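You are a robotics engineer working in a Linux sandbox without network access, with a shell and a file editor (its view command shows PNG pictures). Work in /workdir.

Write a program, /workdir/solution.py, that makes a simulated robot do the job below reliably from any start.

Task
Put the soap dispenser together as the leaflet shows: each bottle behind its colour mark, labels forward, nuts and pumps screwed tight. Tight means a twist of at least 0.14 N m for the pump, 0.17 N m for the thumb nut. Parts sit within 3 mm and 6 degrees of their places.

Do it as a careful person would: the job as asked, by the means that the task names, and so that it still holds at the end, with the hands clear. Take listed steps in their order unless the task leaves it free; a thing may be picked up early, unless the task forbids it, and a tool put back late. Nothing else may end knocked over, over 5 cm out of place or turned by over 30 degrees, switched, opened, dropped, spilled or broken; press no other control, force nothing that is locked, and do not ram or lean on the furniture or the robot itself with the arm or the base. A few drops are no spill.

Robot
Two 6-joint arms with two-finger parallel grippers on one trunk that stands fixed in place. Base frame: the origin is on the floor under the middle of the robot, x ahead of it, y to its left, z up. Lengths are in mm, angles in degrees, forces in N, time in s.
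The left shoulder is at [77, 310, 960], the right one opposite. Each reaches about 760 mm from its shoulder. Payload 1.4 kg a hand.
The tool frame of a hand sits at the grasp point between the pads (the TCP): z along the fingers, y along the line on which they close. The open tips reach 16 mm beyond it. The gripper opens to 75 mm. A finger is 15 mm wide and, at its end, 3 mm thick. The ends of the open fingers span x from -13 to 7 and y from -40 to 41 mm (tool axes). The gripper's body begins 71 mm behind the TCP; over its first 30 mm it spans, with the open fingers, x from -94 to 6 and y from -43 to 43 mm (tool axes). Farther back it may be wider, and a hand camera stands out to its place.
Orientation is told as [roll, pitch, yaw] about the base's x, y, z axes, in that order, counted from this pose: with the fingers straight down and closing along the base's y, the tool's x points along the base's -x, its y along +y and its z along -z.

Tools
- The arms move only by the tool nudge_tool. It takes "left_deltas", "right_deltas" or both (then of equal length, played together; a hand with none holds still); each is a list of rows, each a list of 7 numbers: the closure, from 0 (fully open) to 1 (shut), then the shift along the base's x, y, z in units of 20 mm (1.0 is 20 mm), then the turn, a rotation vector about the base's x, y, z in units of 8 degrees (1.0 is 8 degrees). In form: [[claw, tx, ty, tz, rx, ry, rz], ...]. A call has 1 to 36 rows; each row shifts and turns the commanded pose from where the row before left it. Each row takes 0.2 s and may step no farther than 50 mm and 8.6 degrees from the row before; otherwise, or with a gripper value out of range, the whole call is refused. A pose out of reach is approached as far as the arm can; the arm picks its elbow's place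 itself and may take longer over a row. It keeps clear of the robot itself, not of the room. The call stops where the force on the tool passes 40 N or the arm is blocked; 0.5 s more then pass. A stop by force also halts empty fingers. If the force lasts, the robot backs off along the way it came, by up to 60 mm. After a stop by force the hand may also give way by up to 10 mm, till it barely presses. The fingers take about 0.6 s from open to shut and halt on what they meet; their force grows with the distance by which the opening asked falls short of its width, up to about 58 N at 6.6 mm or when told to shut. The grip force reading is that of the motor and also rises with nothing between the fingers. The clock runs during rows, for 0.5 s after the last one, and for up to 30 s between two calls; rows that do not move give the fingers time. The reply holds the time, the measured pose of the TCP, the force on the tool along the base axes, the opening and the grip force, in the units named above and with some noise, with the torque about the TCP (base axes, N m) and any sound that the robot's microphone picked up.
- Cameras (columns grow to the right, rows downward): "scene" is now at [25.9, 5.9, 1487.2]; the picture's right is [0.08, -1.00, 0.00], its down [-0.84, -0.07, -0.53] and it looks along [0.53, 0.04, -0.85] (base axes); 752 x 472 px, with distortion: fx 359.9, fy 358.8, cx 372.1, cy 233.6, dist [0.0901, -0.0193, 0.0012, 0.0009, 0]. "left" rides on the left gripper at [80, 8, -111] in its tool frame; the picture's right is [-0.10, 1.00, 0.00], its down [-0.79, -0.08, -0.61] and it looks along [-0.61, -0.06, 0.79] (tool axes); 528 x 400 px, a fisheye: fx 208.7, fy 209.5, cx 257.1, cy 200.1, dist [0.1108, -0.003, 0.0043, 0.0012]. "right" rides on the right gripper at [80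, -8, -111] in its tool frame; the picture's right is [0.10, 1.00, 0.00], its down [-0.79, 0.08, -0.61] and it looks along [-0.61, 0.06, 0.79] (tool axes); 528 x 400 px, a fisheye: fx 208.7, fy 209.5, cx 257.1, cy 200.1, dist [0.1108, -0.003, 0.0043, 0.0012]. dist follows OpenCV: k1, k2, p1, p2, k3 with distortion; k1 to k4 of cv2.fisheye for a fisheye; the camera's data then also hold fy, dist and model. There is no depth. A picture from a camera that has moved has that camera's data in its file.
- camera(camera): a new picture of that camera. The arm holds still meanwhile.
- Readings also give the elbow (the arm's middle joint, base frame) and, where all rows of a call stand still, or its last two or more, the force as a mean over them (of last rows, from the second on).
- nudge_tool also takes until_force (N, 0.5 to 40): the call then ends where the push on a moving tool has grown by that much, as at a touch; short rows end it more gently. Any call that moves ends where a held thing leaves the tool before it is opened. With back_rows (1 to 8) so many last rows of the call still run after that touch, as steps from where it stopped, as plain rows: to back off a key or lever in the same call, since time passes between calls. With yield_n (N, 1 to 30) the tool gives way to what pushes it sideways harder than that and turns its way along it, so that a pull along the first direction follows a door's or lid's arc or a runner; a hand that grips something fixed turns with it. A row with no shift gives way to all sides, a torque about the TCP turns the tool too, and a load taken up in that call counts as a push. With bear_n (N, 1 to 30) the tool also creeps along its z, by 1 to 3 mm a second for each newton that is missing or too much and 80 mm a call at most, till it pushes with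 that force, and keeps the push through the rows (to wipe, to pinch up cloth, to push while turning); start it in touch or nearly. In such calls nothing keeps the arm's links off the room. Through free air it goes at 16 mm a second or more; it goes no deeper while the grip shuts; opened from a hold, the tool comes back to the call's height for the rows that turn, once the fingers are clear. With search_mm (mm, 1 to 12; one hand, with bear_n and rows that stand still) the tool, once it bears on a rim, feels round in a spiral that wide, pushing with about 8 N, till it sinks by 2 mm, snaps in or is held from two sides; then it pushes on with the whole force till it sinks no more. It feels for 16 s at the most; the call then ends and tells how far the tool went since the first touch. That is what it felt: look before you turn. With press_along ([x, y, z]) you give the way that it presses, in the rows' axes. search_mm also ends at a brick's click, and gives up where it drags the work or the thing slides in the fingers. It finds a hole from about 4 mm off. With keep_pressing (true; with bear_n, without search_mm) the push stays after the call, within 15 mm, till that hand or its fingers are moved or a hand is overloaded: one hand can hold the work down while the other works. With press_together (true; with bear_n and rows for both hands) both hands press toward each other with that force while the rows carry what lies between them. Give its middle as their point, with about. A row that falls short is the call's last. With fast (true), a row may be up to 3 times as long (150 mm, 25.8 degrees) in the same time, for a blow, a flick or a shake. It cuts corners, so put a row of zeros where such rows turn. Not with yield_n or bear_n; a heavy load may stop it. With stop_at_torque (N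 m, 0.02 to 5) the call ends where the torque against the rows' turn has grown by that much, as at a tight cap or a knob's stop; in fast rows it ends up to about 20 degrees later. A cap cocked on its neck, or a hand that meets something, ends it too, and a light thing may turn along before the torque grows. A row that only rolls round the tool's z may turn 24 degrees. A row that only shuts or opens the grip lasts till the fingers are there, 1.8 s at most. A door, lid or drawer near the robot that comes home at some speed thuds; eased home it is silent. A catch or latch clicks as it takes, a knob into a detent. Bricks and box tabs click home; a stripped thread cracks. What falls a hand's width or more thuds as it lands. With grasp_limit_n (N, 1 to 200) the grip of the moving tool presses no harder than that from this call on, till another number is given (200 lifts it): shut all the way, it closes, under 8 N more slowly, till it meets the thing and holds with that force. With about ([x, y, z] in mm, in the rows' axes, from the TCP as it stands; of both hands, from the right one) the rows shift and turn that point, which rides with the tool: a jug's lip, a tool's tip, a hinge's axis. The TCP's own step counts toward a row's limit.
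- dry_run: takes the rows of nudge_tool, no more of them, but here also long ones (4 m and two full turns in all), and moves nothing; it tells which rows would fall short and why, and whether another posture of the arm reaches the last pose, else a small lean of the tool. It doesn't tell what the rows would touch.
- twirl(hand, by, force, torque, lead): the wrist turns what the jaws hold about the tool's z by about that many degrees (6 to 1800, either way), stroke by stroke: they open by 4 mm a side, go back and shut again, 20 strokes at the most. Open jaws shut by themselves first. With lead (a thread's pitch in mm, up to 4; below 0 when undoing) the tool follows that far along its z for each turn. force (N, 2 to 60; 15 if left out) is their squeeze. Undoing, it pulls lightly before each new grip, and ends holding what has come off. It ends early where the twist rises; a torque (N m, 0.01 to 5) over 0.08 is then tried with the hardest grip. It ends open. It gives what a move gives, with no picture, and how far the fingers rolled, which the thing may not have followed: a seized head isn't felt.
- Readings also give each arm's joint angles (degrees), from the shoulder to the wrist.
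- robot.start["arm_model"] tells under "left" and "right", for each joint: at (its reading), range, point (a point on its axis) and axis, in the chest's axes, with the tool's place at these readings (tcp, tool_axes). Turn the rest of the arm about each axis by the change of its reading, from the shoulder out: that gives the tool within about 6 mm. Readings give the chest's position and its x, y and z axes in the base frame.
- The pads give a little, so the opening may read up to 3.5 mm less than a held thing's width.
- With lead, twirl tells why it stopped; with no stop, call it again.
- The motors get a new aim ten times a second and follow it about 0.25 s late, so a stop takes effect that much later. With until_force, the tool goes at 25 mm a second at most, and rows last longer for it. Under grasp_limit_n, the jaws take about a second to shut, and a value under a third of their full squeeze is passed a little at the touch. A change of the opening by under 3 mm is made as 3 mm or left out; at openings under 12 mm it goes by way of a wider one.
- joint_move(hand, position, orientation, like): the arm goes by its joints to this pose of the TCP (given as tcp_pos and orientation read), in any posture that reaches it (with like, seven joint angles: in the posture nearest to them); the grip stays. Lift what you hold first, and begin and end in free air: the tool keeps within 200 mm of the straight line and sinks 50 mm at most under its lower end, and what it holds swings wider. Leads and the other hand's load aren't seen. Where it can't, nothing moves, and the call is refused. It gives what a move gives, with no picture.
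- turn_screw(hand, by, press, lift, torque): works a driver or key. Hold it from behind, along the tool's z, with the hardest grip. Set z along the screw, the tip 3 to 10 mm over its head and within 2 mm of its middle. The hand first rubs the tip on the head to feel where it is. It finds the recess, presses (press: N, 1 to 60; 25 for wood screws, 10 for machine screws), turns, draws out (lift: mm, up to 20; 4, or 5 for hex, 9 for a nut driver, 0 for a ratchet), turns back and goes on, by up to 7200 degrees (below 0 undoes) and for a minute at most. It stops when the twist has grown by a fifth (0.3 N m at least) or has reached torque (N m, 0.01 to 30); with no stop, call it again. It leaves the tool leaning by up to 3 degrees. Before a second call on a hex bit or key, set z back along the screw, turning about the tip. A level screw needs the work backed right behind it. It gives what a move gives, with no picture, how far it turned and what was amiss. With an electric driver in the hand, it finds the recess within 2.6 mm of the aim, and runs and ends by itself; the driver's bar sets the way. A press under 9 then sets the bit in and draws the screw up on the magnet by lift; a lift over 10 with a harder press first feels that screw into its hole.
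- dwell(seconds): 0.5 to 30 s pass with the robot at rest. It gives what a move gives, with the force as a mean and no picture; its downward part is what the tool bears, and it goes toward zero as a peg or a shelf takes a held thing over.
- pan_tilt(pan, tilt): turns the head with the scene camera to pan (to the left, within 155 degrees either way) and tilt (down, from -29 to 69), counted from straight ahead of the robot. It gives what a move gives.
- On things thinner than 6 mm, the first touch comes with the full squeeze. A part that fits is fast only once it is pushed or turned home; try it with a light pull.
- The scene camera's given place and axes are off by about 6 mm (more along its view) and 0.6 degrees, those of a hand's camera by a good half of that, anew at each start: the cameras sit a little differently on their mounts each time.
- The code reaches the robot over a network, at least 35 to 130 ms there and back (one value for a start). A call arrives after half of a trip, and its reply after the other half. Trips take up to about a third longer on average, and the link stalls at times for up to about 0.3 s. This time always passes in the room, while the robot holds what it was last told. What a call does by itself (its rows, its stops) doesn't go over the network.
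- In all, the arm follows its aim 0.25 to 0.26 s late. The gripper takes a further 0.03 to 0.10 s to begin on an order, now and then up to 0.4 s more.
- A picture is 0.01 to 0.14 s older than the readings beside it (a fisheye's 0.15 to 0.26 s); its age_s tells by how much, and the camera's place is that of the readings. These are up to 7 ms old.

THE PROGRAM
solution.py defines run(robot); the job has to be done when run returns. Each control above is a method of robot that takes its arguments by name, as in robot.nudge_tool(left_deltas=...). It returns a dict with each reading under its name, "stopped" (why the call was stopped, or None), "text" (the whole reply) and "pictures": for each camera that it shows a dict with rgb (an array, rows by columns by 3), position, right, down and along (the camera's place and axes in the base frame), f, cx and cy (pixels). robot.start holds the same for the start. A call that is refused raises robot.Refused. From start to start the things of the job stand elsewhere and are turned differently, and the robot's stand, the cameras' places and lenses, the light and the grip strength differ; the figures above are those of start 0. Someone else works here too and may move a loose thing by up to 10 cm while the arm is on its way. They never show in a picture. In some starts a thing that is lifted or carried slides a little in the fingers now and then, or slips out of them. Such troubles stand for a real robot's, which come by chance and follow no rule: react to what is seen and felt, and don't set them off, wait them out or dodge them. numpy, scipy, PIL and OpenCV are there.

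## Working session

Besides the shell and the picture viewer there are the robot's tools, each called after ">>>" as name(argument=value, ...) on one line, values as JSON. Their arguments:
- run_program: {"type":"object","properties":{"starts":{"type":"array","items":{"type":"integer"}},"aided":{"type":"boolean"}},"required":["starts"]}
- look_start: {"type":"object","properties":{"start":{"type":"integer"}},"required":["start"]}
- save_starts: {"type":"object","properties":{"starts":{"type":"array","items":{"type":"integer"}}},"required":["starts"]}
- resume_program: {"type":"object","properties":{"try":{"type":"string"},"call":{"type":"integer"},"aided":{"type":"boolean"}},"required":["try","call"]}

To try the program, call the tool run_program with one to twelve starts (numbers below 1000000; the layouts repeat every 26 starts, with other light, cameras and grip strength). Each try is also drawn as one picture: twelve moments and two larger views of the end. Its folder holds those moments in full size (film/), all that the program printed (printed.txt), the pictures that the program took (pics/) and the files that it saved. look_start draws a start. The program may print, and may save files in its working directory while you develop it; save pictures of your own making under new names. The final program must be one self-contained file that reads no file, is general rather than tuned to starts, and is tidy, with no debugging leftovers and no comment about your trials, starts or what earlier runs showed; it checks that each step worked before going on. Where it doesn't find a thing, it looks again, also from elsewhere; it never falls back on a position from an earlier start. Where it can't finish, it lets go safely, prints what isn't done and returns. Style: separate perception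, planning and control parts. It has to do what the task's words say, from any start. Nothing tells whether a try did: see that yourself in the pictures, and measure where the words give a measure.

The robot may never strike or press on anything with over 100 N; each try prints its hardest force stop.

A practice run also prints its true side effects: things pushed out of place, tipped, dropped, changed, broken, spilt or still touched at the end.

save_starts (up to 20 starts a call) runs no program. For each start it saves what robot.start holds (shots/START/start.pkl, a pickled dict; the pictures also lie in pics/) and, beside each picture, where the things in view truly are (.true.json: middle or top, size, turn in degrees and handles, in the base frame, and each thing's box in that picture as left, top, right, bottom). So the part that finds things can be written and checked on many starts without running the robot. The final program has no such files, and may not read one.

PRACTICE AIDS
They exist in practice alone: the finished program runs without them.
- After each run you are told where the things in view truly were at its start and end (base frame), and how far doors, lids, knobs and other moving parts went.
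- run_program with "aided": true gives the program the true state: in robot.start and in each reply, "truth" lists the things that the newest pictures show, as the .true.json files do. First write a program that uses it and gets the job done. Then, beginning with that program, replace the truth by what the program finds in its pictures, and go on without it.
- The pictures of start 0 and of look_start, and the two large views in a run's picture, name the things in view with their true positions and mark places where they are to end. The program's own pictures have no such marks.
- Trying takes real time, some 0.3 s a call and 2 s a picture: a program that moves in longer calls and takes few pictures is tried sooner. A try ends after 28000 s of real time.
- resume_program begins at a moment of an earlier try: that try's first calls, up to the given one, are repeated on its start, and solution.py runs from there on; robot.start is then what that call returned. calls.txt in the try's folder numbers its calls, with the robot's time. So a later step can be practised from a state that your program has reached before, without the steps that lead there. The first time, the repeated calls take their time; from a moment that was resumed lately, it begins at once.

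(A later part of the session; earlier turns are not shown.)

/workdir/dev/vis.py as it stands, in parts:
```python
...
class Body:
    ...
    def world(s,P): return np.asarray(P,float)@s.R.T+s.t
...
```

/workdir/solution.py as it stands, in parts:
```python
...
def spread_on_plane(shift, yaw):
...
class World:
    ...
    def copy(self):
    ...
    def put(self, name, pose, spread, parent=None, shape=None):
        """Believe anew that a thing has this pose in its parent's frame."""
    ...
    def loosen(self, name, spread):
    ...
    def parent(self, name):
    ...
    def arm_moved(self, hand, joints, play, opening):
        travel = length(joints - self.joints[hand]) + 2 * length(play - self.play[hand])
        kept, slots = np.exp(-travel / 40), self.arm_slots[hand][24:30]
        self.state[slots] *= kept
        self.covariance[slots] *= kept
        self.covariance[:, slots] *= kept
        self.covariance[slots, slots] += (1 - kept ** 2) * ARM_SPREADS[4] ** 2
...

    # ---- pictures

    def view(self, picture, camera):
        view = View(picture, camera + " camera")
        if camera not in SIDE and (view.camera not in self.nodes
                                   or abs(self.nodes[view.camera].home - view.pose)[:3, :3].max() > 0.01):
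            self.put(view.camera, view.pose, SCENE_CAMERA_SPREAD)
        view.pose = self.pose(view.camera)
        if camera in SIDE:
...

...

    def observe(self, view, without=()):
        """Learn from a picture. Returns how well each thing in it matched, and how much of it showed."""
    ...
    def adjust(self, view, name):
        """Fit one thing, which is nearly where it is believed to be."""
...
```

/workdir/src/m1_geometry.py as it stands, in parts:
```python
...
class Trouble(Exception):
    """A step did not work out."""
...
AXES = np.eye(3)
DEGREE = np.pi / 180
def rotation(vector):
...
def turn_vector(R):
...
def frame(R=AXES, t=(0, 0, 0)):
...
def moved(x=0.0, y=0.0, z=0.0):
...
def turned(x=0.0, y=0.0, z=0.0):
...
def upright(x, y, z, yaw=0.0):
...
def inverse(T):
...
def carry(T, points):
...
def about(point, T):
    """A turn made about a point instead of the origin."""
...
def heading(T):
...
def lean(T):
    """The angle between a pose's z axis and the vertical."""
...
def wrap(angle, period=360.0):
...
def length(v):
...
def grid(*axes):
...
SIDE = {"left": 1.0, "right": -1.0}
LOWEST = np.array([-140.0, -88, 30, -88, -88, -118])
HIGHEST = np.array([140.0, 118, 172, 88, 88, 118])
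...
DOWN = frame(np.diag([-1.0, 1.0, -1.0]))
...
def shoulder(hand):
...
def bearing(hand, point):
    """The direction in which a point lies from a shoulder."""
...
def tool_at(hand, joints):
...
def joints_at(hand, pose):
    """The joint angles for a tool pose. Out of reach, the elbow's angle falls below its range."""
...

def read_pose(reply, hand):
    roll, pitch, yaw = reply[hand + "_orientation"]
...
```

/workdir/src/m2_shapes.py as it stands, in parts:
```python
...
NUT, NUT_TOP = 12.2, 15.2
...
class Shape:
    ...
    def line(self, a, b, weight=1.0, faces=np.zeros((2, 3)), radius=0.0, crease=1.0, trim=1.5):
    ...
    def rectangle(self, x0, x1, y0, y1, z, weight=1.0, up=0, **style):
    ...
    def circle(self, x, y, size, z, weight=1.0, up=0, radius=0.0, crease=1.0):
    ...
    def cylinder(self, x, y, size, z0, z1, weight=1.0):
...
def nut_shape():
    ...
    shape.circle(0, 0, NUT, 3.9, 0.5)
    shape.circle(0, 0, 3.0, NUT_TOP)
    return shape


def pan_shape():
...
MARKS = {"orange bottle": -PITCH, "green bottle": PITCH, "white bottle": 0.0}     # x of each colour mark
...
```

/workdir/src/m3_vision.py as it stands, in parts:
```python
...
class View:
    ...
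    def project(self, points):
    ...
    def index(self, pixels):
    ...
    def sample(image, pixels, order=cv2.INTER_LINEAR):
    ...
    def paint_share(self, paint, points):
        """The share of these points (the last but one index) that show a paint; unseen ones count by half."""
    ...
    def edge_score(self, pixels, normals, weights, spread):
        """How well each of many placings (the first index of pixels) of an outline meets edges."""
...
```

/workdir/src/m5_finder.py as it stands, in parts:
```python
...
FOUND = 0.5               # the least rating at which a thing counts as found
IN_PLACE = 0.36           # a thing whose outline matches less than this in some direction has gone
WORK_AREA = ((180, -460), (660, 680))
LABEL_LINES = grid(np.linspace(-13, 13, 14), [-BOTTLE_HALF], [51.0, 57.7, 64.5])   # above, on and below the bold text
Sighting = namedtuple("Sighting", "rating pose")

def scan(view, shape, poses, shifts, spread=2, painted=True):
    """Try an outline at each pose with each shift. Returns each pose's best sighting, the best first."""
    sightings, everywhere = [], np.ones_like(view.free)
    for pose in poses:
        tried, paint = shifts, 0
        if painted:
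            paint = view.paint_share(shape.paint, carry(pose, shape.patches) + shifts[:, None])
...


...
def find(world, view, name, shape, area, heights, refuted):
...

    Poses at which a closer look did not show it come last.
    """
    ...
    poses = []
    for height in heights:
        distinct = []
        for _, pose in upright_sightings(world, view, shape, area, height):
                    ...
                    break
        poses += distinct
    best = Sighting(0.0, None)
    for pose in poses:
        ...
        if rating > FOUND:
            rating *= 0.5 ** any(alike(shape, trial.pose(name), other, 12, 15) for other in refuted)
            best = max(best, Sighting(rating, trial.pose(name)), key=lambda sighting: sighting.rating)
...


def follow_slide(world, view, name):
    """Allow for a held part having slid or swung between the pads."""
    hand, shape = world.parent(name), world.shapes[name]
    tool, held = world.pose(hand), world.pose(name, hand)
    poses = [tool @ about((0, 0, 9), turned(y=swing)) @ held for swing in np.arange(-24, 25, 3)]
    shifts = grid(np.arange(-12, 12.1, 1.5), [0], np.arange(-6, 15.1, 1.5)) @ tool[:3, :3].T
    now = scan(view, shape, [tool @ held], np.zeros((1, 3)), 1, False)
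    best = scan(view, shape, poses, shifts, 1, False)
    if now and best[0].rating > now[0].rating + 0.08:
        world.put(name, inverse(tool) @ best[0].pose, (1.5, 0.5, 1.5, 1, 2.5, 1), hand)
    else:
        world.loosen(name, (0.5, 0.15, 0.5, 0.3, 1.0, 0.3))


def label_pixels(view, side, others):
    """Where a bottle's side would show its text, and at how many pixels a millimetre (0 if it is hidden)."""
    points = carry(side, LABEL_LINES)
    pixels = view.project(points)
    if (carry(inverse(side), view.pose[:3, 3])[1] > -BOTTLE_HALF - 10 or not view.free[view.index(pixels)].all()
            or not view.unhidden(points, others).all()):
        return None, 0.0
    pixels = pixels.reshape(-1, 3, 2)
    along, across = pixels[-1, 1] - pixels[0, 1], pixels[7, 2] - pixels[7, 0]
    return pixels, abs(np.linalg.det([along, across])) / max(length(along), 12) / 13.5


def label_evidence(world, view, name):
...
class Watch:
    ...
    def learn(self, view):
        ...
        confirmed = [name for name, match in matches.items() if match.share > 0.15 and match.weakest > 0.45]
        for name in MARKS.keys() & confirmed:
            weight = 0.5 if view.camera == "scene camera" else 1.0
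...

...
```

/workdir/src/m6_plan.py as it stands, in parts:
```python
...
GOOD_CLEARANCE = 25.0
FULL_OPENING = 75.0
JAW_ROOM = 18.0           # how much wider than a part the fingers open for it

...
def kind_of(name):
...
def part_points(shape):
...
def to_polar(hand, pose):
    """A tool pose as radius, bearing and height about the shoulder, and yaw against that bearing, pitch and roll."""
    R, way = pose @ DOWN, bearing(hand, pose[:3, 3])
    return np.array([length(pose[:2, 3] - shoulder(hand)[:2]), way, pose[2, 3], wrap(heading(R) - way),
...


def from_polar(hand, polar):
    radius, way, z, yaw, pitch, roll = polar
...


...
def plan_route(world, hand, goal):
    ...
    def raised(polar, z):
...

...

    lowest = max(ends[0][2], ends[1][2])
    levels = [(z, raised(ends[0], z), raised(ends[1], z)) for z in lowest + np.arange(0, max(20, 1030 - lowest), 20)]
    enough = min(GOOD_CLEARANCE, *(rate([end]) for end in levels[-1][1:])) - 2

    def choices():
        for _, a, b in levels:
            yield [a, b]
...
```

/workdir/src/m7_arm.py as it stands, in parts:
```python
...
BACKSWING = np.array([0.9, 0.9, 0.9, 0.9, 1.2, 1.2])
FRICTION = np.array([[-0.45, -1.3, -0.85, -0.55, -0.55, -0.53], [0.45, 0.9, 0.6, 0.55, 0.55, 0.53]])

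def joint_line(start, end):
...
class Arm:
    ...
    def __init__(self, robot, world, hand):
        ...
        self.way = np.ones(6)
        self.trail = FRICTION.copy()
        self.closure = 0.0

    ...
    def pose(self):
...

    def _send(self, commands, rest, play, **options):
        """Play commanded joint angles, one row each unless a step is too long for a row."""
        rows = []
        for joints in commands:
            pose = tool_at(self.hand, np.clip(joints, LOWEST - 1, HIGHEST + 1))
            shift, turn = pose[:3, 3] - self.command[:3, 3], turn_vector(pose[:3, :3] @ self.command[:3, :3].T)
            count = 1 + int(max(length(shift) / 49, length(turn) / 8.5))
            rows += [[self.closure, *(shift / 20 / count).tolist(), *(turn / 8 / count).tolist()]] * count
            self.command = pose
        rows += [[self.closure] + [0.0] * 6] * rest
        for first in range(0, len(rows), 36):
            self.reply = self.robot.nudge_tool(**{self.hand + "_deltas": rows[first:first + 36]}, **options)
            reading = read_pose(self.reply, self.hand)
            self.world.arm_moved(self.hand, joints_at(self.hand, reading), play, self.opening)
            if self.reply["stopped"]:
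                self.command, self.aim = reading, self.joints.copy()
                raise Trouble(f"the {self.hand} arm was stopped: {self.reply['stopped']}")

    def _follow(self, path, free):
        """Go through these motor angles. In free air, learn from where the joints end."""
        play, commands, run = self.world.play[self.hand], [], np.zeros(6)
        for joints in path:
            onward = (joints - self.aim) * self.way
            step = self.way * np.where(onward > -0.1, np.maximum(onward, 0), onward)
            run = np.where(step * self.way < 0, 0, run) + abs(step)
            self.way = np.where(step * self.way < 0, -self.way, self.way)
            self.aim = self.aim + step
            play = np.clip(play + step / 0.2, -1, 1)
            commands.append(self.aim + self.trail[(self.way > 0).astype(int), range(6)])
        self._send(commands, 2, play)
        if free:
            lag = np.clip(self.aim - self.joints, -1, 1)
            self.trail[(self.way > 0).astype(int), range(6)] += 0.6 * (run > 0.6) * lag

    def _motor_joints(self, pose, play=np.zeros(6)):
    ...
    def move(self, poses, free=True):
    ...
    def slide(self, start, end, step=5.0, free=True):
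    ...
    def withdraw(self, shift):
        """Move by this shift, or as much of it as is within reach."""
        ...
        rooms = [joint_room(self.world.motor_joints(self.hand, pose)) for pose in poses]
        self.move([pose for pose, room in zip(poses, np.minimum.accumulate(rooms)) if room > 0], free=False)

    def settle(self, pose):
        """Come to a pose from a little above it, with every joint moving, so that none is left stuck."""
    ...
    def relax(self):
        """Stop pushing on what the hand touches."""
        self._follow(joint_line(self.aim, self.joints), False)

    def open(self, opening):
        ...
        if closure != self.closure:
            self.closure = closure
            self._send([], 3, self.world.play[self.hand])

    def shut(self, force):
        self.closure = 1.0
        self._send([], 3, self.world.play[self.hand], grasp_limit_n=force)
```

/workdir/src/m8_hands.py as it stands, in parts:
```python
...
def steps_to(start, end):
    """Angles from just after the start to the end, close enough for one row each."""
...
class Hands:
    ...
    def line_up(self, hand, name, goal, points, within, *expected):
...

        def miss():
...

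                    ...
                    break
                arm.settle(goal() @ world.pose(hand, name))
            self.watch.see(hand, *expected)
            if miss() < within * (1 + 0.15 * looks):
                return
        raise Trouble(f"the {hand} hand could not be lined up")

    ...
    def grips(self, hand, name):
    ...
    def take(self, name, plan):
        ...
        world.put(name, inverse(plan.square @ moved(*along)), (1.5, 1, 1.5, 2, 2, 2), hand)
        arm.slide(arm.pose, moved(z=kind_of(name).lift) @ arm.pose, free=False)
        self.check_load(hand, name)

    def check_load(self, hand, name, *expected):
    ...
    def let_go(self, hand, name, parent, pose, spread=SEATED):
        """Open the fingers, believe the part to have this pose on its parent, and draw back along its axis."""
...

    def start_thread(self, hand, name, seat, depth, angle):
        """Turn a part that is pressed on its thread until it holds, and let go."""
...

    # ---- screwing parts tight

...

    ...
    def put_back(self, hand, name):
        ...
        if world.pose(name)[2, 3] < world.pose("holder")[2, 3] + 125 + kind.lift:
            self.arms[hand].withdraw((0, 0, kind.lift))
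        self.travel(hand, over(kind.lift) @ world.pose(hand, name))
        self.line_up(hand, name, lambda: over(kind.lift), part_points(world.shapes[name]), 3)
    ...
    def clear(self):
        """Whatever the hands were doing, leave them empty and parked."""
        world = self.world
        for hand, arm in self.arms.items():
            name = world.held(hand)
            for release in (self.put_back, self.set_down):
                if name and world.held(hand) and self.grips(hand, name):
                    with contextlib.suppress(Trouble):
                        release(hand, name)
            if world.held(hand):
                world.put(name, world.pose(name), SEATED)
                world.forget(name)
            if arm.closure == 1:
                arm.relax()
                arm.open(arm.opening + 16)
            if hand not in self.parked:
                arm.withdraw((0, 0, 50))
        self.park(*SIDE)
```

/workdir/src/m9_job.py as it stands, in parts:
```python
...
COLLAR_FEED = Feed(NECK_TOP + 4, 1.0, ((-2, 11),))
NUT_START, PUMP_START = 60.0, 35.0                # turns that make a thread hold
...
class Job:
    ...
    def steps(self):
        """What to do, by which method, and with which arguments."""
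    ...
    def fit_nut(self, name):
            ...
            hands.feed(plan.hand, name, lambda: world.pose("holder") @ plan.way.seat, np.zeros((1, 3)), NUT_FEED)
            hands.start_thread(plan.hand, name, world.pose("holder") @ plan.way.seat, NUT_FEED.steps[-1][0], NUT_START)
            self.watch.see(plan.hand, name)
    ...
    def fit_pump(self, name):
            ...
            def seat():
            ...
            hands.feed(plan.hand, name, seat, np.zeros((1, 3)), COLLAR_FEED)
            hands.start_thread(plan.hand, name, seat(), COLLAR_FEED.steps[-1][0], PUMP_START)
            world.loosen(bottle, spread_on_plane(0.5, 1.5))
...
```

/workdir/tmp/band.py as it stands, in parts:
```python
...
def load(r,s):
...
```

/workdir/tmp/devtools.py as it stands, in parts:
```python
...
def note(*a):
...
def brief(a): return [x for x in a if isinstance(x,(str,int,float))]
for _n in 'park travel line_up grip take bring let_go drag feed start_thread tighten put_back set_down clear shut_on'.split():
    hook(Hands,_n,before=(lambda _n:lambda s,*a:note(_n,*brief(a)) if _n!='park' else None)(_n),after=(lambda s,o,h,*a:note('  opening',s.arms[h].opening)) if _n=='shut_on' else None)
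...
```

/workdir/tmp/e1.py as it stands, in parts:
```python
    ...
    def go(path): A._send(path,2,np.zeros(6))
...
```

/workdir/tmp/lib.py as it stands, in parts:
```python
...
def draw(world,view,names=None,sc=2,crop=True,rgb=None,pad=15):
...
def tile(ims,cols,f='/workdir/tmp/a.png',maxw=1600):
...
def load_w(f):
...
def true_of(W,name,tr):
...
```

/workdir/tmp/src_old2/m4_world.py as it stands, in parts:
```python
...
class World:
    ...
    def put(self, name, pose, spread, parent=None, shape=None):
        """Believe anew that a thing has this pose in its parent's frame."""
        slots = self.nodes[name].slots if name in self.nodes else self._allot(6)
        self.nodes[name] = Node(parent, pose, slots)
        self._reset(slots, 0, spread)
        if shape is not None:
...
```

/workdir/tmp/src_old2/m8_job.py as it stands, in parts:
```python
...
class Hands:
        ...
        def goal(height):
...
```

```bash
cd /workdir && export OMP_NUM_THREADS=1 && python3 - <<'EOF'
import re
p='/workdir/src/m5_finder.py';s=open(p).read()
a=s.index('def follow_slide');b=s.index('def label_pixels')
s=s[:a]+'''def follow_slide(world, view, name):
    """Allow for a held part having slid down or swung between the pads, if that fits clearly better."""
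    hand, shape = world.parent(name), world.shapes[name]
    tool, held = world.pose(hand), world.pose(name, hand)
    down = -tool[2, :3] * (1, 0, 1)
    down = tool[:3, :3] @ down / max(length(down), 0.1)
    shifts = grid(np.arange(-3, 14, 1.5), [-3, -1.5, 0, 1.5, 3]) @ np.array([down, np.cross(down, tool[:3, 1])])
    poses = [tool @ about((0, 0, 9), turned(y=swing)) @ held for swing in np.arange(-15, 16, 3)]

    def rate(pose):
        trial = world.copy()
        trial.put(name, pose, SLID, hand)
        quality, share, weakest = trial.adjust(view, name)
        paint = view.paint_share(shape.paint, carry(trial.pose(name), shape.patches))
        return Sighting((quality + weakest) / 2 * share ** 0.3 + 0.1 * paint, trial.pose(name, hand))

    best = max((rate(inverse(tool) @ pose) for _, pose in scan(view, shape, poses, shifts, 1, False)[:3]),
               key=lambda sighting: sighting.rating, default=Sighting(0.0, None))
    if best.rating > rate(held).rating + MARGIN:
        world.put(name, best.pose, SLID, hand)
    else:
        world.loosen(name, (0.5, 0.15, 0.5, 0.3, 1.0, 0.3))
    view.pose = world.pose(view.camera)


'''+s[b:]
s=s.replace("Sighting = namedtuple","SLID = (1.5, 0.5, 1.5, 1, 2.5, 1)\nMARGIN = 0.06\nSighting = namedtuple")
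open(p,'w').write(s)
p='/workdir/src/m2_shapes.py';s=open(p).read()
s=s.replace("""    shape.circle(0, 0, 3.0, NUT_TOP)
""","""    shape.circle(0, 0, 3.0, NUT_TOP)
    shape.cylinder(0, 0, 7.0, 0, 3.9, 0.5)
    shape.circle(0, 0, 7.0, 0, 0.5, -1)
""")
open(p,'w').write(s)
EOF
cat > tmp/nutv.py <<'EOF'
exec(open('/workdir/tmp/lib.py').read())
ims=[]
for s,c in ((26,150),(26,152),(27,144),(32,152)):
    W,cam,pic,tr=load_w(f'/workdir/runs/024_start{s}/w_{c:04d}.pkl');v=W.view(pic,cam);n=W.held(cam);follow_slide(W,v,n);m=W.observe(v);print(m[n],true_of(W,n,tr)[1])
    ims.append(draw(W,v,[n],sc=6,pad=8))
tile(ims,4)
EOF
python3 tmp/nutv.py
```

```text
Match(quality=np.float64(0.7077591304731723), share=np.float64(0.5491869607235946), weakest=np.float64(0.701624193844954)) [ 5.57  0.37 -0.07]
Match(quality=np.float64(0.7034779429304437), share=np.float64(0.553015355892337), weakest=np.float64(0.6995276633301959)) [ 2.61  0.12 -0.42]
Match(quality=np.float64(0.7898885027692298), share=np.float64(0.5949993556241022), weakest=np.float64(0.7805364475914651)) [-5.79 -7.41 -1.13]
Match(quality=np.float64(0.8198850835234287), share=np.float64(0.5712348424630502), weakest=np.float64(0.7969509056753106)) [-4.09  0.16 -1.33]
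```

View /workdir/tmp/a.png

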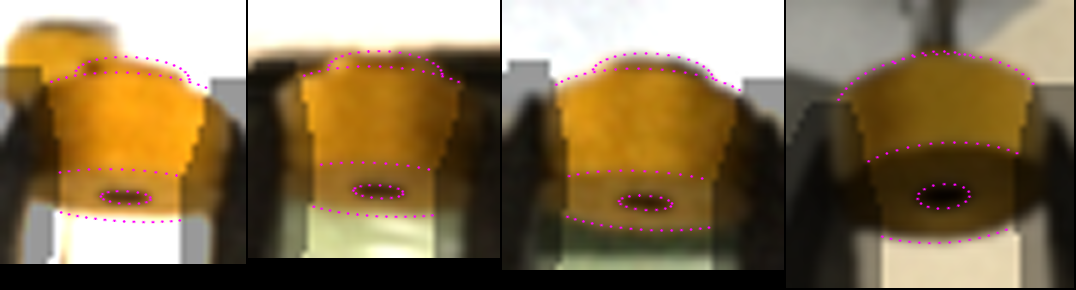

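```bash
cd /workdir && export OMP_NUM_THREADS=1 && cat > tmp/fs.py <<'EOF'
exec(open('/workdir/tmp/lib.py').read())
rng=np.random.default_rng(0);out=[]
for s in sys.argv[2:]:
    good={}
    for f in sorted(glob.glob(f'/workdir/runs/024_start{s}/w_*.pkl')):
        W,cam,pic,tr=load_w(f);n=W.held(cam) if cam in SIDE else None
        if not n: continue
        v=W.view(pic,cam);R=W.copy();m=R.observe(v);t,e=true_of(R,n,tr);h,eh=true_of(R,'holder',tr)
        if t is None or n not in m: continue
        if h is not None: e=e-eh
        if length(e)>3.5 or abs(lean(R.pose(n))-t['tilt'])>4: continue
        ref=R.pose(n,cam);P=part_points(W.shapes[n]);tool=W.pose(cam);dn=-tool[2,:3]*(1,0,1)
        for kind in range(3):
            X=W.copy();d=(0,rng.uniform(3,11),rng.uniform(0,8))[kind];sw=(0,0,rng.uniform(-12,12))[kind]
            X.nodes[n]=X.nodes[n]._replace(home=moved(*-d*dn)@about((0,0,9),turned(y=sw))@ref);X.state[X.nodes[n].slots]=0
            t0=time.process_time();follow_slide(X,v,n);t0=time.process_time()-t0;mm=X.observe(v)
            out.append((s,f[-8:-4],n.split()[-1],kind,d,sw,length(carry(X.pose(n,cam),P)-carry(ref,P)).max(),m[n].quality,mm[n].quality if n in mm else 0,t0))
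pickle.dump(out,open(sys.argv[1],'wb'))
EOF
cat > tmp/fs2.py <<'EOF'
import pickle,numpy as np
D=pickle.load(open('/workdir/tmp/g1.pkl','rb'))+pickle.load(open('/workdir/tmp/g2.pkl','rb'))
np.set_printoptions(suppress=True,precision=1,linewidth=200)
for k in ('bottle','plate','nut','pump','pan'):
    print(k,*['%d: n=%d %s >4: %d;'%(kind,len(E),np.percentile(E,[50,90,100]),(E>4).sum()) for kind in range(3) for E in [np.array([d[6] for d in D if d[2]==k and d[3]==kind])]])
print([(d[0],d[1],d[2],round(d[6],1)) for d in D if d[3]==0 and d[6]>3],np.mean([d[-1] for d in D]))
EOF
(python3 tmp/fs.py tmp/g1.pkl 26 28 31 & python3 tmp/fs.py tmp/g2.pkl 29 30 32 27 33; wait); python3 tmp/fs2.py
```

```text
bottle 0: n=104 [0.3 0.5 1.3] >4: 0; 1: n=104 [ 3.6  9.  10.9] >4: 43; 2: n=104 [ 1.2  9.1 19. ] >4: 26;
plate 0: n=40 [0.1 0.5 1. ] >4: 0; 1: n=40 [ 1.4  9.4 18.2] >4: 8; 2: n=40 [ 0.9  3.8 18.1] >4: 4;
nut 0: n=53 [0.3 0.5 3.8] >4: 0; 1: n=53 [ 2.3  7.5 10.7] >4: 11; 2: n=53 [2.  6.2 8.6] >4: 11;
pump 0: n=93 [0.3 0.7 3.4] >4: 0; 1: n=93 [1.3 7.1 9.9] >4: 21; 2: n=93 [ 5.  11.7 16.9] >4: 53;
pan 0: n=12 [0.2 1.  1.3] >4: 0; 1: n=12 [ 6.2 13.3 18.2] >4: 8; 2: n=12 [ 6.  11.7 14. ] >4: 10;
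[('28', '0503', 'pump', np.float64(3.4)), ('27', '0166', 'nut', np.float64(3.8))] 0.324301203675497
```

```bash
cd /workdir && export OMP_NUM_THREADS=1 && python3 - <<'EOF'
p='/workdir/src/m5_finder.py';s=open(p).read()
a=s.index('def follow_slide');b=s.index('def label_pixels')
s=s[:a]+'''def follow_slide(world, view, name):
    """Allow for a held part having slid down or swung between the pads, if that fits clearly better."""
    hand, shape = world.parent(name), world.shapes[name]
    down = -world.pose(hand)[2, :3] * (1, 0, 1)
    lever = world.pose(name, hand)[:3, 3] - (0, 0, 9)
    ways = np.array([[*down / max(length(down), 0.1), 0, 0, 0], [*np.cross(AXES[1], lever) * DEGREE, *AXES[1]]])

    def supposing(amounts, spread):
        trial = world.copy()
        trial.displace(name, np.dot(amounts, ways), spread * ways)
        return trial

    def glance(amounts):
        outline = view.outline(shape, supposing(amounts, 0).pose(name))
        return view.edge_score(outline.pixels, outline.normals, outline.weights, 1) if len(outline.points) else 0

    def rating(amounts, spread):
        trial = supposing(amounts, spread)
        quality, share, weakest = trial.adjust(view, name)
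        view.pose = world.pose(view.camera)
        paint = view.paint_share(shape.paint, carry(trial.pose(name), shape.patches))
        return (quality + weakest) / 2 * share ** 0.3 + 0.1 * paint - PENALTY * length(np.array(amounts))

    guesses = sorted(grid([0, 3, 6, 9, 12], np.arange(-12, 13, 4)), key=glance)[-4:]
    best, amounts = max((rating(amounts, 2.5), tuple(amounts)) for amounts in [(0, 0), *guesses])
    if best > rating((0, 0), 0.5) + MARGIN:
        world.displace(name, np.dot(amounts, ways), 2.5 * ways)
    else:
        world.displace(name, 0, 0.5 * ways)


'''+s[b:]
s=s.replace("SLID = (1.5, 0.5, 1.5, 1, 2.5, 1)\nMARGIN = 0.06","PENALTY, MARGIN = 0.002, 0.01")
open(p,'w').write(s)
p='/workdir/src/m4_world.py';s=open(p).read()
s=s.replace('''        slots = self.nodes[name].slots
        self.covariance[slots, slots] += np.square(spread)
''','''        self.displace(name, 0, np.diag(spread))

    def displace(self, name, offset, doubts):
        """Believe that a thing has moved by this offset, give or take any mix of these further offsets."""
        slots = self.nodes[name].slots
        self.state[slots] += offset
        self.covariance[np.ix_(slots, slots)] += doubts.T @ doubts
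''')
open(p,'w').write(s)
s=open('/workdir/tmp/fs.py').read()
s=s.replace("X.state[X.nodes[n].slots]=0","X.state[X.nodes[n].slots]=0;X.state[:72]=R.state[:72];cs=X.nodes[cam+' camera'].slots;X.state[cs]=R.state[cs]")
open('/workdir/tmp/fs.py','w').write(s)
EOF
(python3 tmp/fs.py tmp/g1.pkl 26 28 31 & python3 tmp/fs.py tmp/g2.pkl 29 30 32 27 33; wait); python3 tmp/fs2.py
```

```text
Still running in the background as job /tmp/bash_jobs.1000/df75fd117e14 (pid 6176).
```

```bash
cd /workdir && cat /tmp/bash_jobs.1000/df75fd117e14/stdout /tmp/bash_jobs.1000/df75fd117e14/stderr | tail; export OMP_NUM_THREADS=1; cat > tmp/band5.py <<'EOF'
exec(open('/workdir/tmp/band.py').read().split("if __name__")[0])
E={0:[],1:[]}
for s in (26,28,29,30,31,32,33):
    tr=open(f'/workdir/runs/024_start{s}/trace.txt').read().split('\n');ns={int(l[:4]) for l in tr if 'settle miss' in l}
    for d in load('024',s):
        if d['n'] in ns and not (s==32 and d['n']>720):
            off=d['path'][-1]-d['q'];E[int(d['cl']==1)].append(off)
            x=np.maximum(FRICTION[0]-off,off-FRICTION[1])
            if x.max()>.9: print(s,d['n'],d['h'],d['cl']==1,off.round(1))
for k in E: print(k,len(E[k]),'\n',np.percentile(E[k],[0,1,10,90,99,100],axis=0))
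EOF
python3 tmp/band5.py | tail -40
```

```text
bottle 0: n=104 [0.3 0.7 3. ] >4: 0; 1: n=104 [1.2 3.3 6.3] >4: 9; 2: n=104 [ 0.9  4.4 13. ] >4: 12;
plate 0: n=40 [0.1 0.5 0.9] >4: 0; 1: n=40 [0.2 0.6 1.5] >4: 0; 2: n=40 [0.5 1.3 2.3] >4: 0;
nut 0: n=53 [0.3 0.5 0.8] >4: 0; 1: n=53 [0.4 1.5 4.3] >4: 1; 2: n=53 [0.9 1.7 2.8] >4: 0;
pump 0: n=93 [0.3 0.9 6.7] >4: 1; 1: n=93 [0.6 1.8 6. ] >4: 1; 2: n=93 [1.3 3.1 7.2] >4: 3;
pan 0: n=12 [0.2 4.9 6.6] >4: 2; 1: n=12 [0.6 5.  6.2] >4: 2; 2: n=12 [0.4 5.6 6. ] >4: 3;
[('28', '0503', 'pump', np.float64(3.1)), ('28', '0686', 'pump', np.float64(6.7)), ('31', '0053', 'bottle', np.float64(3.0)), ('31', '0727', 'pan', np.float64(5.4)), ('32', '0757', 'pan', np.float64(6.6))] 0.5217140738741713
26 159 right True [ 0.2  0.7  0.6 -2.  -0.6  0.8]
26 161 right True [ 0.3  1.1  0.5 -2.5 -0.8  0.6]
28 42 left True [ 0.5  0.8  0.5 -0.4 -1.5  0.2]
28 44 left True [ 0.4  0.7  0.1 -0.  -1.5  0.4]
28 483 right False [ 0.5  1.1  1.4 -1.5 -1.   0.5]
28 513 right True [ 0.4  1.1  0.9 -1.9 -1.   0.7]
28 514 right True [ 0.5  1.2  0.4 -1.6 -1.1  0.5]
28 515 right True [ 0.4  1.2  0.7 -1.5 -0.9  0.6]
29 299 left True [ 0.3  0.5  0.9 -1.6 -0.9  0.8]
29 300 left True [ 0.3  0.5  0.7 -1.5 -0.9  0.6]
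29 301 left True [ 0.1  0.6  1.  -1.9 -0.7  0.9]
29 302 left True [ 0.3  0.7  0.8 -1.5 -0.8  0.6]
29 341 left True [ 0.2  0.7  1.1 -1.6 -0.6  0.9]
29 349 left True [ 0.2  1.1  0.6 -1.5 -1.   0.7]
30 125 right True [ 0.4 -2.5  0.8 -1.  -0.4  0.7]
30 126 right True [ 0.2 -2.9  0.8 -1.  -0.3  0.6]
30 127 right True [ 0.3 -2.8  0.5 -0.9 -0.3  0.3]
30 129 right True [ 0.2 -2.3 -0.2 -0.4 -0.4  0.8]
30 130 right True [ 0.2 -2.6  0.2 -0.7 -0.3  0.7]
30 317 right True [ 0.2  0.7  0.6 -1.5 -0.5  0.3]
30 323 right True [ 0.2  0.8  0.5 -1.7 -0.6  0.7]
30 325 right True [ 0.4  0.8  0.8 -2.  -0.8  0.5]
30 357 right True [ 0.2  0.6  0.8 -1.5 -0.5  0.6]
30 359 right True [ 0.4  0.9  0.7 -1.8 -0.8  0.5]
31 124 left False [ 0.3  1.9 -0.6  0.1 -0.7  0.7]
31 504 right True [ 0.4  0.9  1.6 -1.2 -0.5  0.5]
0 158 
 [[-0.05 -1.85 -0.67 -1.45 -1.12  0.25]
 [-0.02 -1.48 -0.38 -1.38 -1.07  0.29]
 [ 0.19  0.76  0.21 -1.07 -0.9   0.41]
 [ 0.49  1.47  1.06 -0.35 -0.49  0.79]
 [ 0.59  1.7   1.27  0.04 -0.35  0.94]
 [ 0.64  1.9   1.36  0.21 -0.29  1.14]]
1 212 
 [[ 0.12 -2.88 -0.49 -2.54 -1.53  0.15]
 [ 0.14 -2.56 -0.23 -1.96 -1.31  0.2 ]
 [ 0.23  0.23  0.14 -1.41 -1.    0.4 ]
 [ 0.52  1.29  1.02 -0.23 -0.31  0.77]
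 [ 0.67  1.5   1.4   0.04 -0.03  0.9 ]
 [ 0.69  1.6   1.56  0.41  0.15  0.92]]
```

```bash
cd /workdir && cat > tmp/ed.py <<'EOF'
def sub(f,a,b,n=1):
    p='/workdir/src/'+f+'.py' if '/' not in f else f;s=open(p).read()
    assert s.count(a)>=1,('missing',f,a[:70])
    assert n==0 or s.count(a)==n,('count',f,a[:70],s.count(a))
    open(p,'w').write(s.replace(a,b))
def block(f,a,b,new):
    p='/workdir/src/'+f+'.py' if '/' not in f else f;s=open(p).read();i=s.index(a);j=s.index(b,i+1) if b else len(s)
    open(p,'w').write(s[:i]+new+s[j:])
EOF
python3 - <<'EOF'
exec(open('/workdir/tmp/ed.py').read())
# ---- arm
sub('m7_arm',"FRICTION = np.array([[-0.45, -1.3, -0.85, -0.55, -0.55, -0.53], [0.45, 0.9, 0.6, 0.55, 0.55, 0.53]])",
"FRICTION = np.array([[-0.38, -1.2, -0.85, -0.7, -0.65, -0.57], [0.38, 1.0, 0.7, 0.55, 0.6, 0.57]])")
block('m7_arm','    def _send(','    def _follow','''    def _send(self, commands, rest, play, **options):
        """Play commanded joint angles, one row each unless a step is too long for a row."""
        rows = []
        for joints in commands:
            pose = tool_at(self.hand, np.clip(joints, LOWEST - 1, HIGHEST + 1))
            shift, turn = pose[:3, 3] - self.command[:3, 3], turn_vector(pose @ inverse(self.command))
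            count = 1 + int(max(length(shift) / 49, length(turn) / 8.5))
            shift, turn = np.round(shift / count, 1), np.round(turn / count, 2)     # as the robot rounds them
            rows += [[self.closure, *(shift / 20).tolist(), *(turn / 8).tolist()]] * count
            self.command = frame(rotation(count * turn) @ self.command[:3, :3], self.command[:3, 3] + count * shift)
        rows += [[self.closure] + [0.0] * 6] * rest
        for first in range(0, len(rows), 36):
            self._read(self.robot.nudge_tool(**{self.hand + "_deltas": rows[first:first + 36]}, **options), play)

    def _read(self, reply, play):
        self.reply, reading = reply, read_pose(reply, self.hand)
        self.world.arm_moved(self.hand, joints_at(self.hand, reading), play, self.opening)
        if reply["stopped"]:
            self.command, self.aim = reading, self.joints.copy()
            raise Trouble(f"the {self.hand} arm was stopped: {reply['stopped']}")

    def _restate_command(self):
        """Rows are relative. If the free arm is farther off than friction explains, name the commanded pose."""
        off = joints_at(self.hand, self.command) - self.joints
        if max((FRICTION[0] - off).max(), (off - FRICTION[1]).max()) > 0.8:
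            with contextlib.suppress(self.robot.Refused):
                self._read(self.robot.joint_move(hand=self.hand, position=self.command[:3, 3].tolist(),
                                                 orientation=orientation(self.command).tolist(),
                                                 like=list(self.reply[self.hand + "_joint angles"])),
                           self.world.play[self.hand])

''')
sub('m7_arm','''        self._send(commands, 2, play)
        if free:
            lag = np.clip(self.aim - self.joints, -1, 1)
            self.trail[(self.way > 0).astype(int), range(6)] += 0.6 * (run > 0.6) * lag
''','''        self._send(commands, 2 + free, play)
        if free and self.closure < 1:
            self._restate_command()
        if free:
            lag = np.clip(self.aim - self.joints, -1, 1)
            self.trail[(self.way > 0).astype(int), range(6)] += 0.6 * (run > 0.6) * lag
            self.trail = np.clip(self.trail, FRICTION - 1.6, FRICTION + 1.6)
''')
sub('m7_arm','''        self.move([pose for pose, room in zip(poses, np.minimum.accumulate(rooms)) if room > 0], free=False)''',
'''        self.move([pose for pose, room in zip(poses, np.minimum.accumulate(rooms)) if room > 0], self.closure < 1)''')
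sub('m7_arm','''        self._follow(joint_line(self.aim, self.joints), False)
''','''        slack = self.joints + FRICTION.mean(0)
        self._send(joint_line(joints_at(self.hand, self.command), slack), 2, self.world.play[self.hand])
        self.aim = self.joints.copy()
''')
sub('m7_arm','''            self.closure = closure
''','''            if self.closure == 1:
                self.trail = self.unloaded_trail.copy()
            self.closure = closure
''')
sub('m7_arm','''        self.closure = 1.0
''','''        self.closure, self.unloaded_trail = 1.0, self.trail.copy()
''')
sub('m7_arm','''        self.trail = FRICTION.copy()
''','''        self.trail, self.unloaded_trail = FRICTION.copy(), FRICTION.copy()
''')
sub('m1_geometry','''def read_pose(''','''def orientation(tool):
    """A tool's roll, pitch and yaw as the robot tells them."""
    R = tool @ DOWN
    return np.array([np.arctan2(R[2, 1], R[2, 2]) / DEGREE, -np.arcsin(R[2, 0]) / DEGREE, heading(R)])


def read_pose(''')
block('m6_plan','    R, way = pose @ DOWN','def from_polar','''    (roll, pitch, yaw), way = orientation(pose), bearing(hand, pose[:3, 3])
    return np.array([length(pose[:2, 3] - shoulder(hand)[:2]), way, pose[2, 3], wrap(yaw - way), pitch, roll])


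''')
# ---- routes: high enough to pass over a bottle anywhere
sub('m6_plan','''    lowest = max(ends[0][2], ends[1][2])
    levels = [(z, raised(ends[0], z), raised(ends[1], z)) for z in lowest + np.arange(0, max(20, 1030 - lowest), 20)]
    enough = min(GOOD_CLEARANCE, *(rate([end]) for end in levels[-1][1:])) - 2
''','''    lowest = max(ends[0][2], ends[1][2])
    levels = [(z, raised(ends[0], z), raised(ends[1], z)) for z in lowest + np.arange(0, max(20, 1030 - lowest), 20)]
    enough = min(GOOD_CLEARANCE, *(rate([end]) for end in levels[-1][1:])) - 2
    if length(goal[:2, 3] - world.pose(hand)[:2, 3]) > 50:
        levels.sort(key=lambda level: max(0, CRUISE - level[0]))
''')
sub('m6_plan','FULL_OPENING = 75.0\n','CRUISE = 910.0            # at this height an empty hand passes over any part, wherever that has got to\nFULL_OPENING = 75.0\n')
# ---- finder
sub('m5_finder','''    for height in heights:
        distinct = []''','''    for rank, height in enumerate(heights):
        distinct = []''')
sub('m5_finder',"        poses += distinct\n","        poses += [(0.8 ** rank, pose) for pose in distinct]\n")
sub('m5_finder',"    for pose in poses:\n        trial = world.copy()\n        trial.put(name, pose, spread_on_plane(8","    for odds, pose in poses:\n        trial = world.copy()\n        trial.put(name, pose, spread_on_plane(8")
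sub('m5_finder',"rating *= 0.5 ** any(","rating *= odds * 0.5 ** any(")
sub('m5_finder',"    Poses at which a closer look did not show it come last.","    The first height is the likeliest. Poses at which a closer look did not show it come last.")
sub('m5_finder',"IN_PLACE = 0.36           # a thing whose outline matches less than this in some direction has gone","GONE, CONFIRMED = 0.32, 0.47      # the likeness below which a thing has gone, and above which it is surely there")
sub('m5_finder',"PENALTY, MARGIN = 0.002, 0.01\n","")
sub('m5_finder','''def follow_slide(''','''def likeness(world, view, name, match):
    """How much a picture looks like a thing where that is believed to be, by its outline and its paint."""
    shape = world.shapes[name]
    paint = view.paint_share(shape.paint, carry(world.pose(name), shape.patches))
    return (match.quality + match.weakest) / 2 + 0.1 * (paint - 0.5)


def follow_slide(''')
block('m5_finder',"        quality, share, weakest = trial.adjust(view, name)\n        view.pose","    guesses =",'''        match = trial.adjust(view, name)
        rated = likeness(trial, view, name, match) * match.share ** 0.3 - 0.002 * length(np.array(amounts))
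        view.pose = world.pose(view.camera)
        return rated

''')
sub('m5_finder',"+ MARGIN:","+ 0.015:")
block('m5_finder',"        world = self.world\n        before =","        for name in MARKS.keys() & confirmed","""        world = self.world
        before = world.state.copy(), world.covariance.copy()
        matches = world.observe(view)
        standing = [match for name, match in matches.items() if world.parent(name) not in SIDE and match.share > 0.15]
        if standing and np.mean([match.quality for match in standing]) < 0.55:
            world.state, world.covariance = before
            world.doubt_camera(view.camera)
            matches = world.observe(view)
        likenesses = {name: likeness(world, view, name, match) for name, match in matches.items()}
        gone = [name for name in matches if matches[name].share > 0.3 and likenesses[name] < GONE]
        if gone:
            world.state, world.covariance = before
            world.observe(view, gone)
        confirmed = [name for name in matches if matches[name].share > 0.15 and likenesses[name] > CONFIRMED]
""")
sub('m4_world','''    # ---- pictures
''','''    # ---- pictures

    def doubt_camera(self, camera):
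        """Allow for a camera aiming somewhat off where it is believed to."""
        hand = self.parent(camera)
        slots = self.arm_slots[hand][24:30] if hand else self.nodes[camera].slots[3:]
        self.covariance[slots, slots] += 0.5 ** 2
''')
# ---- hands
sub('m8_hands','''                arm.settle(goal() @ world.pose(hand, name))
''','''                arm.settle(goal() @ world.pose(hand, name))
                if tries and miss() > 7:
                    raise Trouble(f"something holds the {hand} hand back")
''')
sub('m8_hands','''        arm.slide(arm.pose, moved(z=kind_of(name).lift) @ arm.pose, free=False)
        self.check_load(hand, name)
''','''        self.lift(hand, name)
        self.check_load(hand, name)

    def lift(self, hand, name):
        """Raise a held part, at first only a little. One that does not come free is left where it is."""
        world, arm = self.world, self.arms[hand]
        arm.relax()
        start = arm.pose
        arm.withdraw((0, 0, 22))
        if arm.pose[2, 3] - start[2, 3] < 5 and self.grips(hand, name):
            self.let_go(hand, name, "holder", world.pose(name, "holder"), (2, 2, 3, 2, 2, 5))
            raise Trouble(f"the {name} sticks")
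        arm.withdraw((0, 0, start[2, 3] + kind_of(name).lift - arm.pose[2, 3]))
''')
sub('m8_hands','''            self.arms[hand].withdraw((0, 0, kind.lift))
''','''            self.lift(hand, name)
''')
block('m8_hands','    def start_thread','    # ---- screwing','''    def leave_on_thread(self, hand, name, seat, depth, angle):
        """Turn a part that is pressed on its thread by this angle, and let go."""
        world, grip = self.world, self.world.pose(hand, name)
        if angle:
            self.arms[hand].move([moved(z=depth) @ seat @ turned(z=-turn) @ grip for turn in steps_to(0, angle)], False)
        pose = world.pose(name, "holder")
        self.let_go(hand, name, "holder", upright(*pose[:3, 3], heading(pose)), (1, 1, 1.5, 1, 1, 3))

''')
sub('m9_job','hands.start_thread(plan.hand, name, world.pose("holder")','hands.leave_on_thread(plan.hand, name, world.pose("holder")')
sub('m9_job','hands.start_thread(plan.hand, name, seat(), COLLAR_FEED.steps[-1][0], PUMP_START)','hands.leave_on_thread(plan.hand, name, seat(), 0, 0)')
sub('/workdir/tmp/devtools.py','start_thread','leave_on_thread lift')
sub('/workdir/tmp/devtools.py',"            snd=[l","            if k=='joint_move': note('JOINTMOVE')\n            snd=[l")
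EOF
grep -n "PUMP_START" src/*.py
```

```text
src/m9_job.py:15:NUT_START, PUMP_START = 60.0, 35.0                # turns that make a thread hold
src/m9_job.py:271:            plan = choose_grasp(world, name, self.screw_ways(self.neck_seat(bottle), TUBE_FEED.hover + 6, PUMP_START))
```

```bash
cd /workdir && export OMP_NUM_THREADS=1 && cat > tmp/panv.py <<'EOF'
exec(open('/workdir/tmp/lib.py').read())
ims=[]
for s,c in ((31,717),(31,720),(31,724),(31,727),(32,739),(32,743),(32,773)):
    W,cam,pic,tr=load_w(f'/workdir/runs/024_start{s}/w_{c:04d}.pkl');v=W.view(pic,cam);n='pan';m=W.observe(v);T=W.pose(n)
    X,Y=np.meshgrid(np.arange(-90,90,1/6),np.arange(28,-28,-1/6));P=np.dstack([X,Y,0*X+17]);uv=v.project(carry(T,P))
    im=v.sample(pic['rgb'][...,::-1].copy(),uv,cv2.INTER_CUBIC);im=(255*(im/255.)**.55).astype(np.uint8)
    for x in range(-80,81,20): cv2.line(im,((x+90)*6,0),((x+90)*6,14),(0,0,255))
    cv2.rectangle(im,(int((90-79.7)*6),int((28-19.6)*6)),(int((90+79.7)*6),int((28+19.6)*6)),(255,0,255))
    cv2.putText(im,f'{s}:{c} eye {carry(inverse(T),v.pose[:3,3]).round()}',(3,330),0,.6,(0,255,255),1);ims.append(im)
tile(ims[:1]+ims[2:],2)
EOF
python3 tmp/panv.py
```

```text
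(no output)
```

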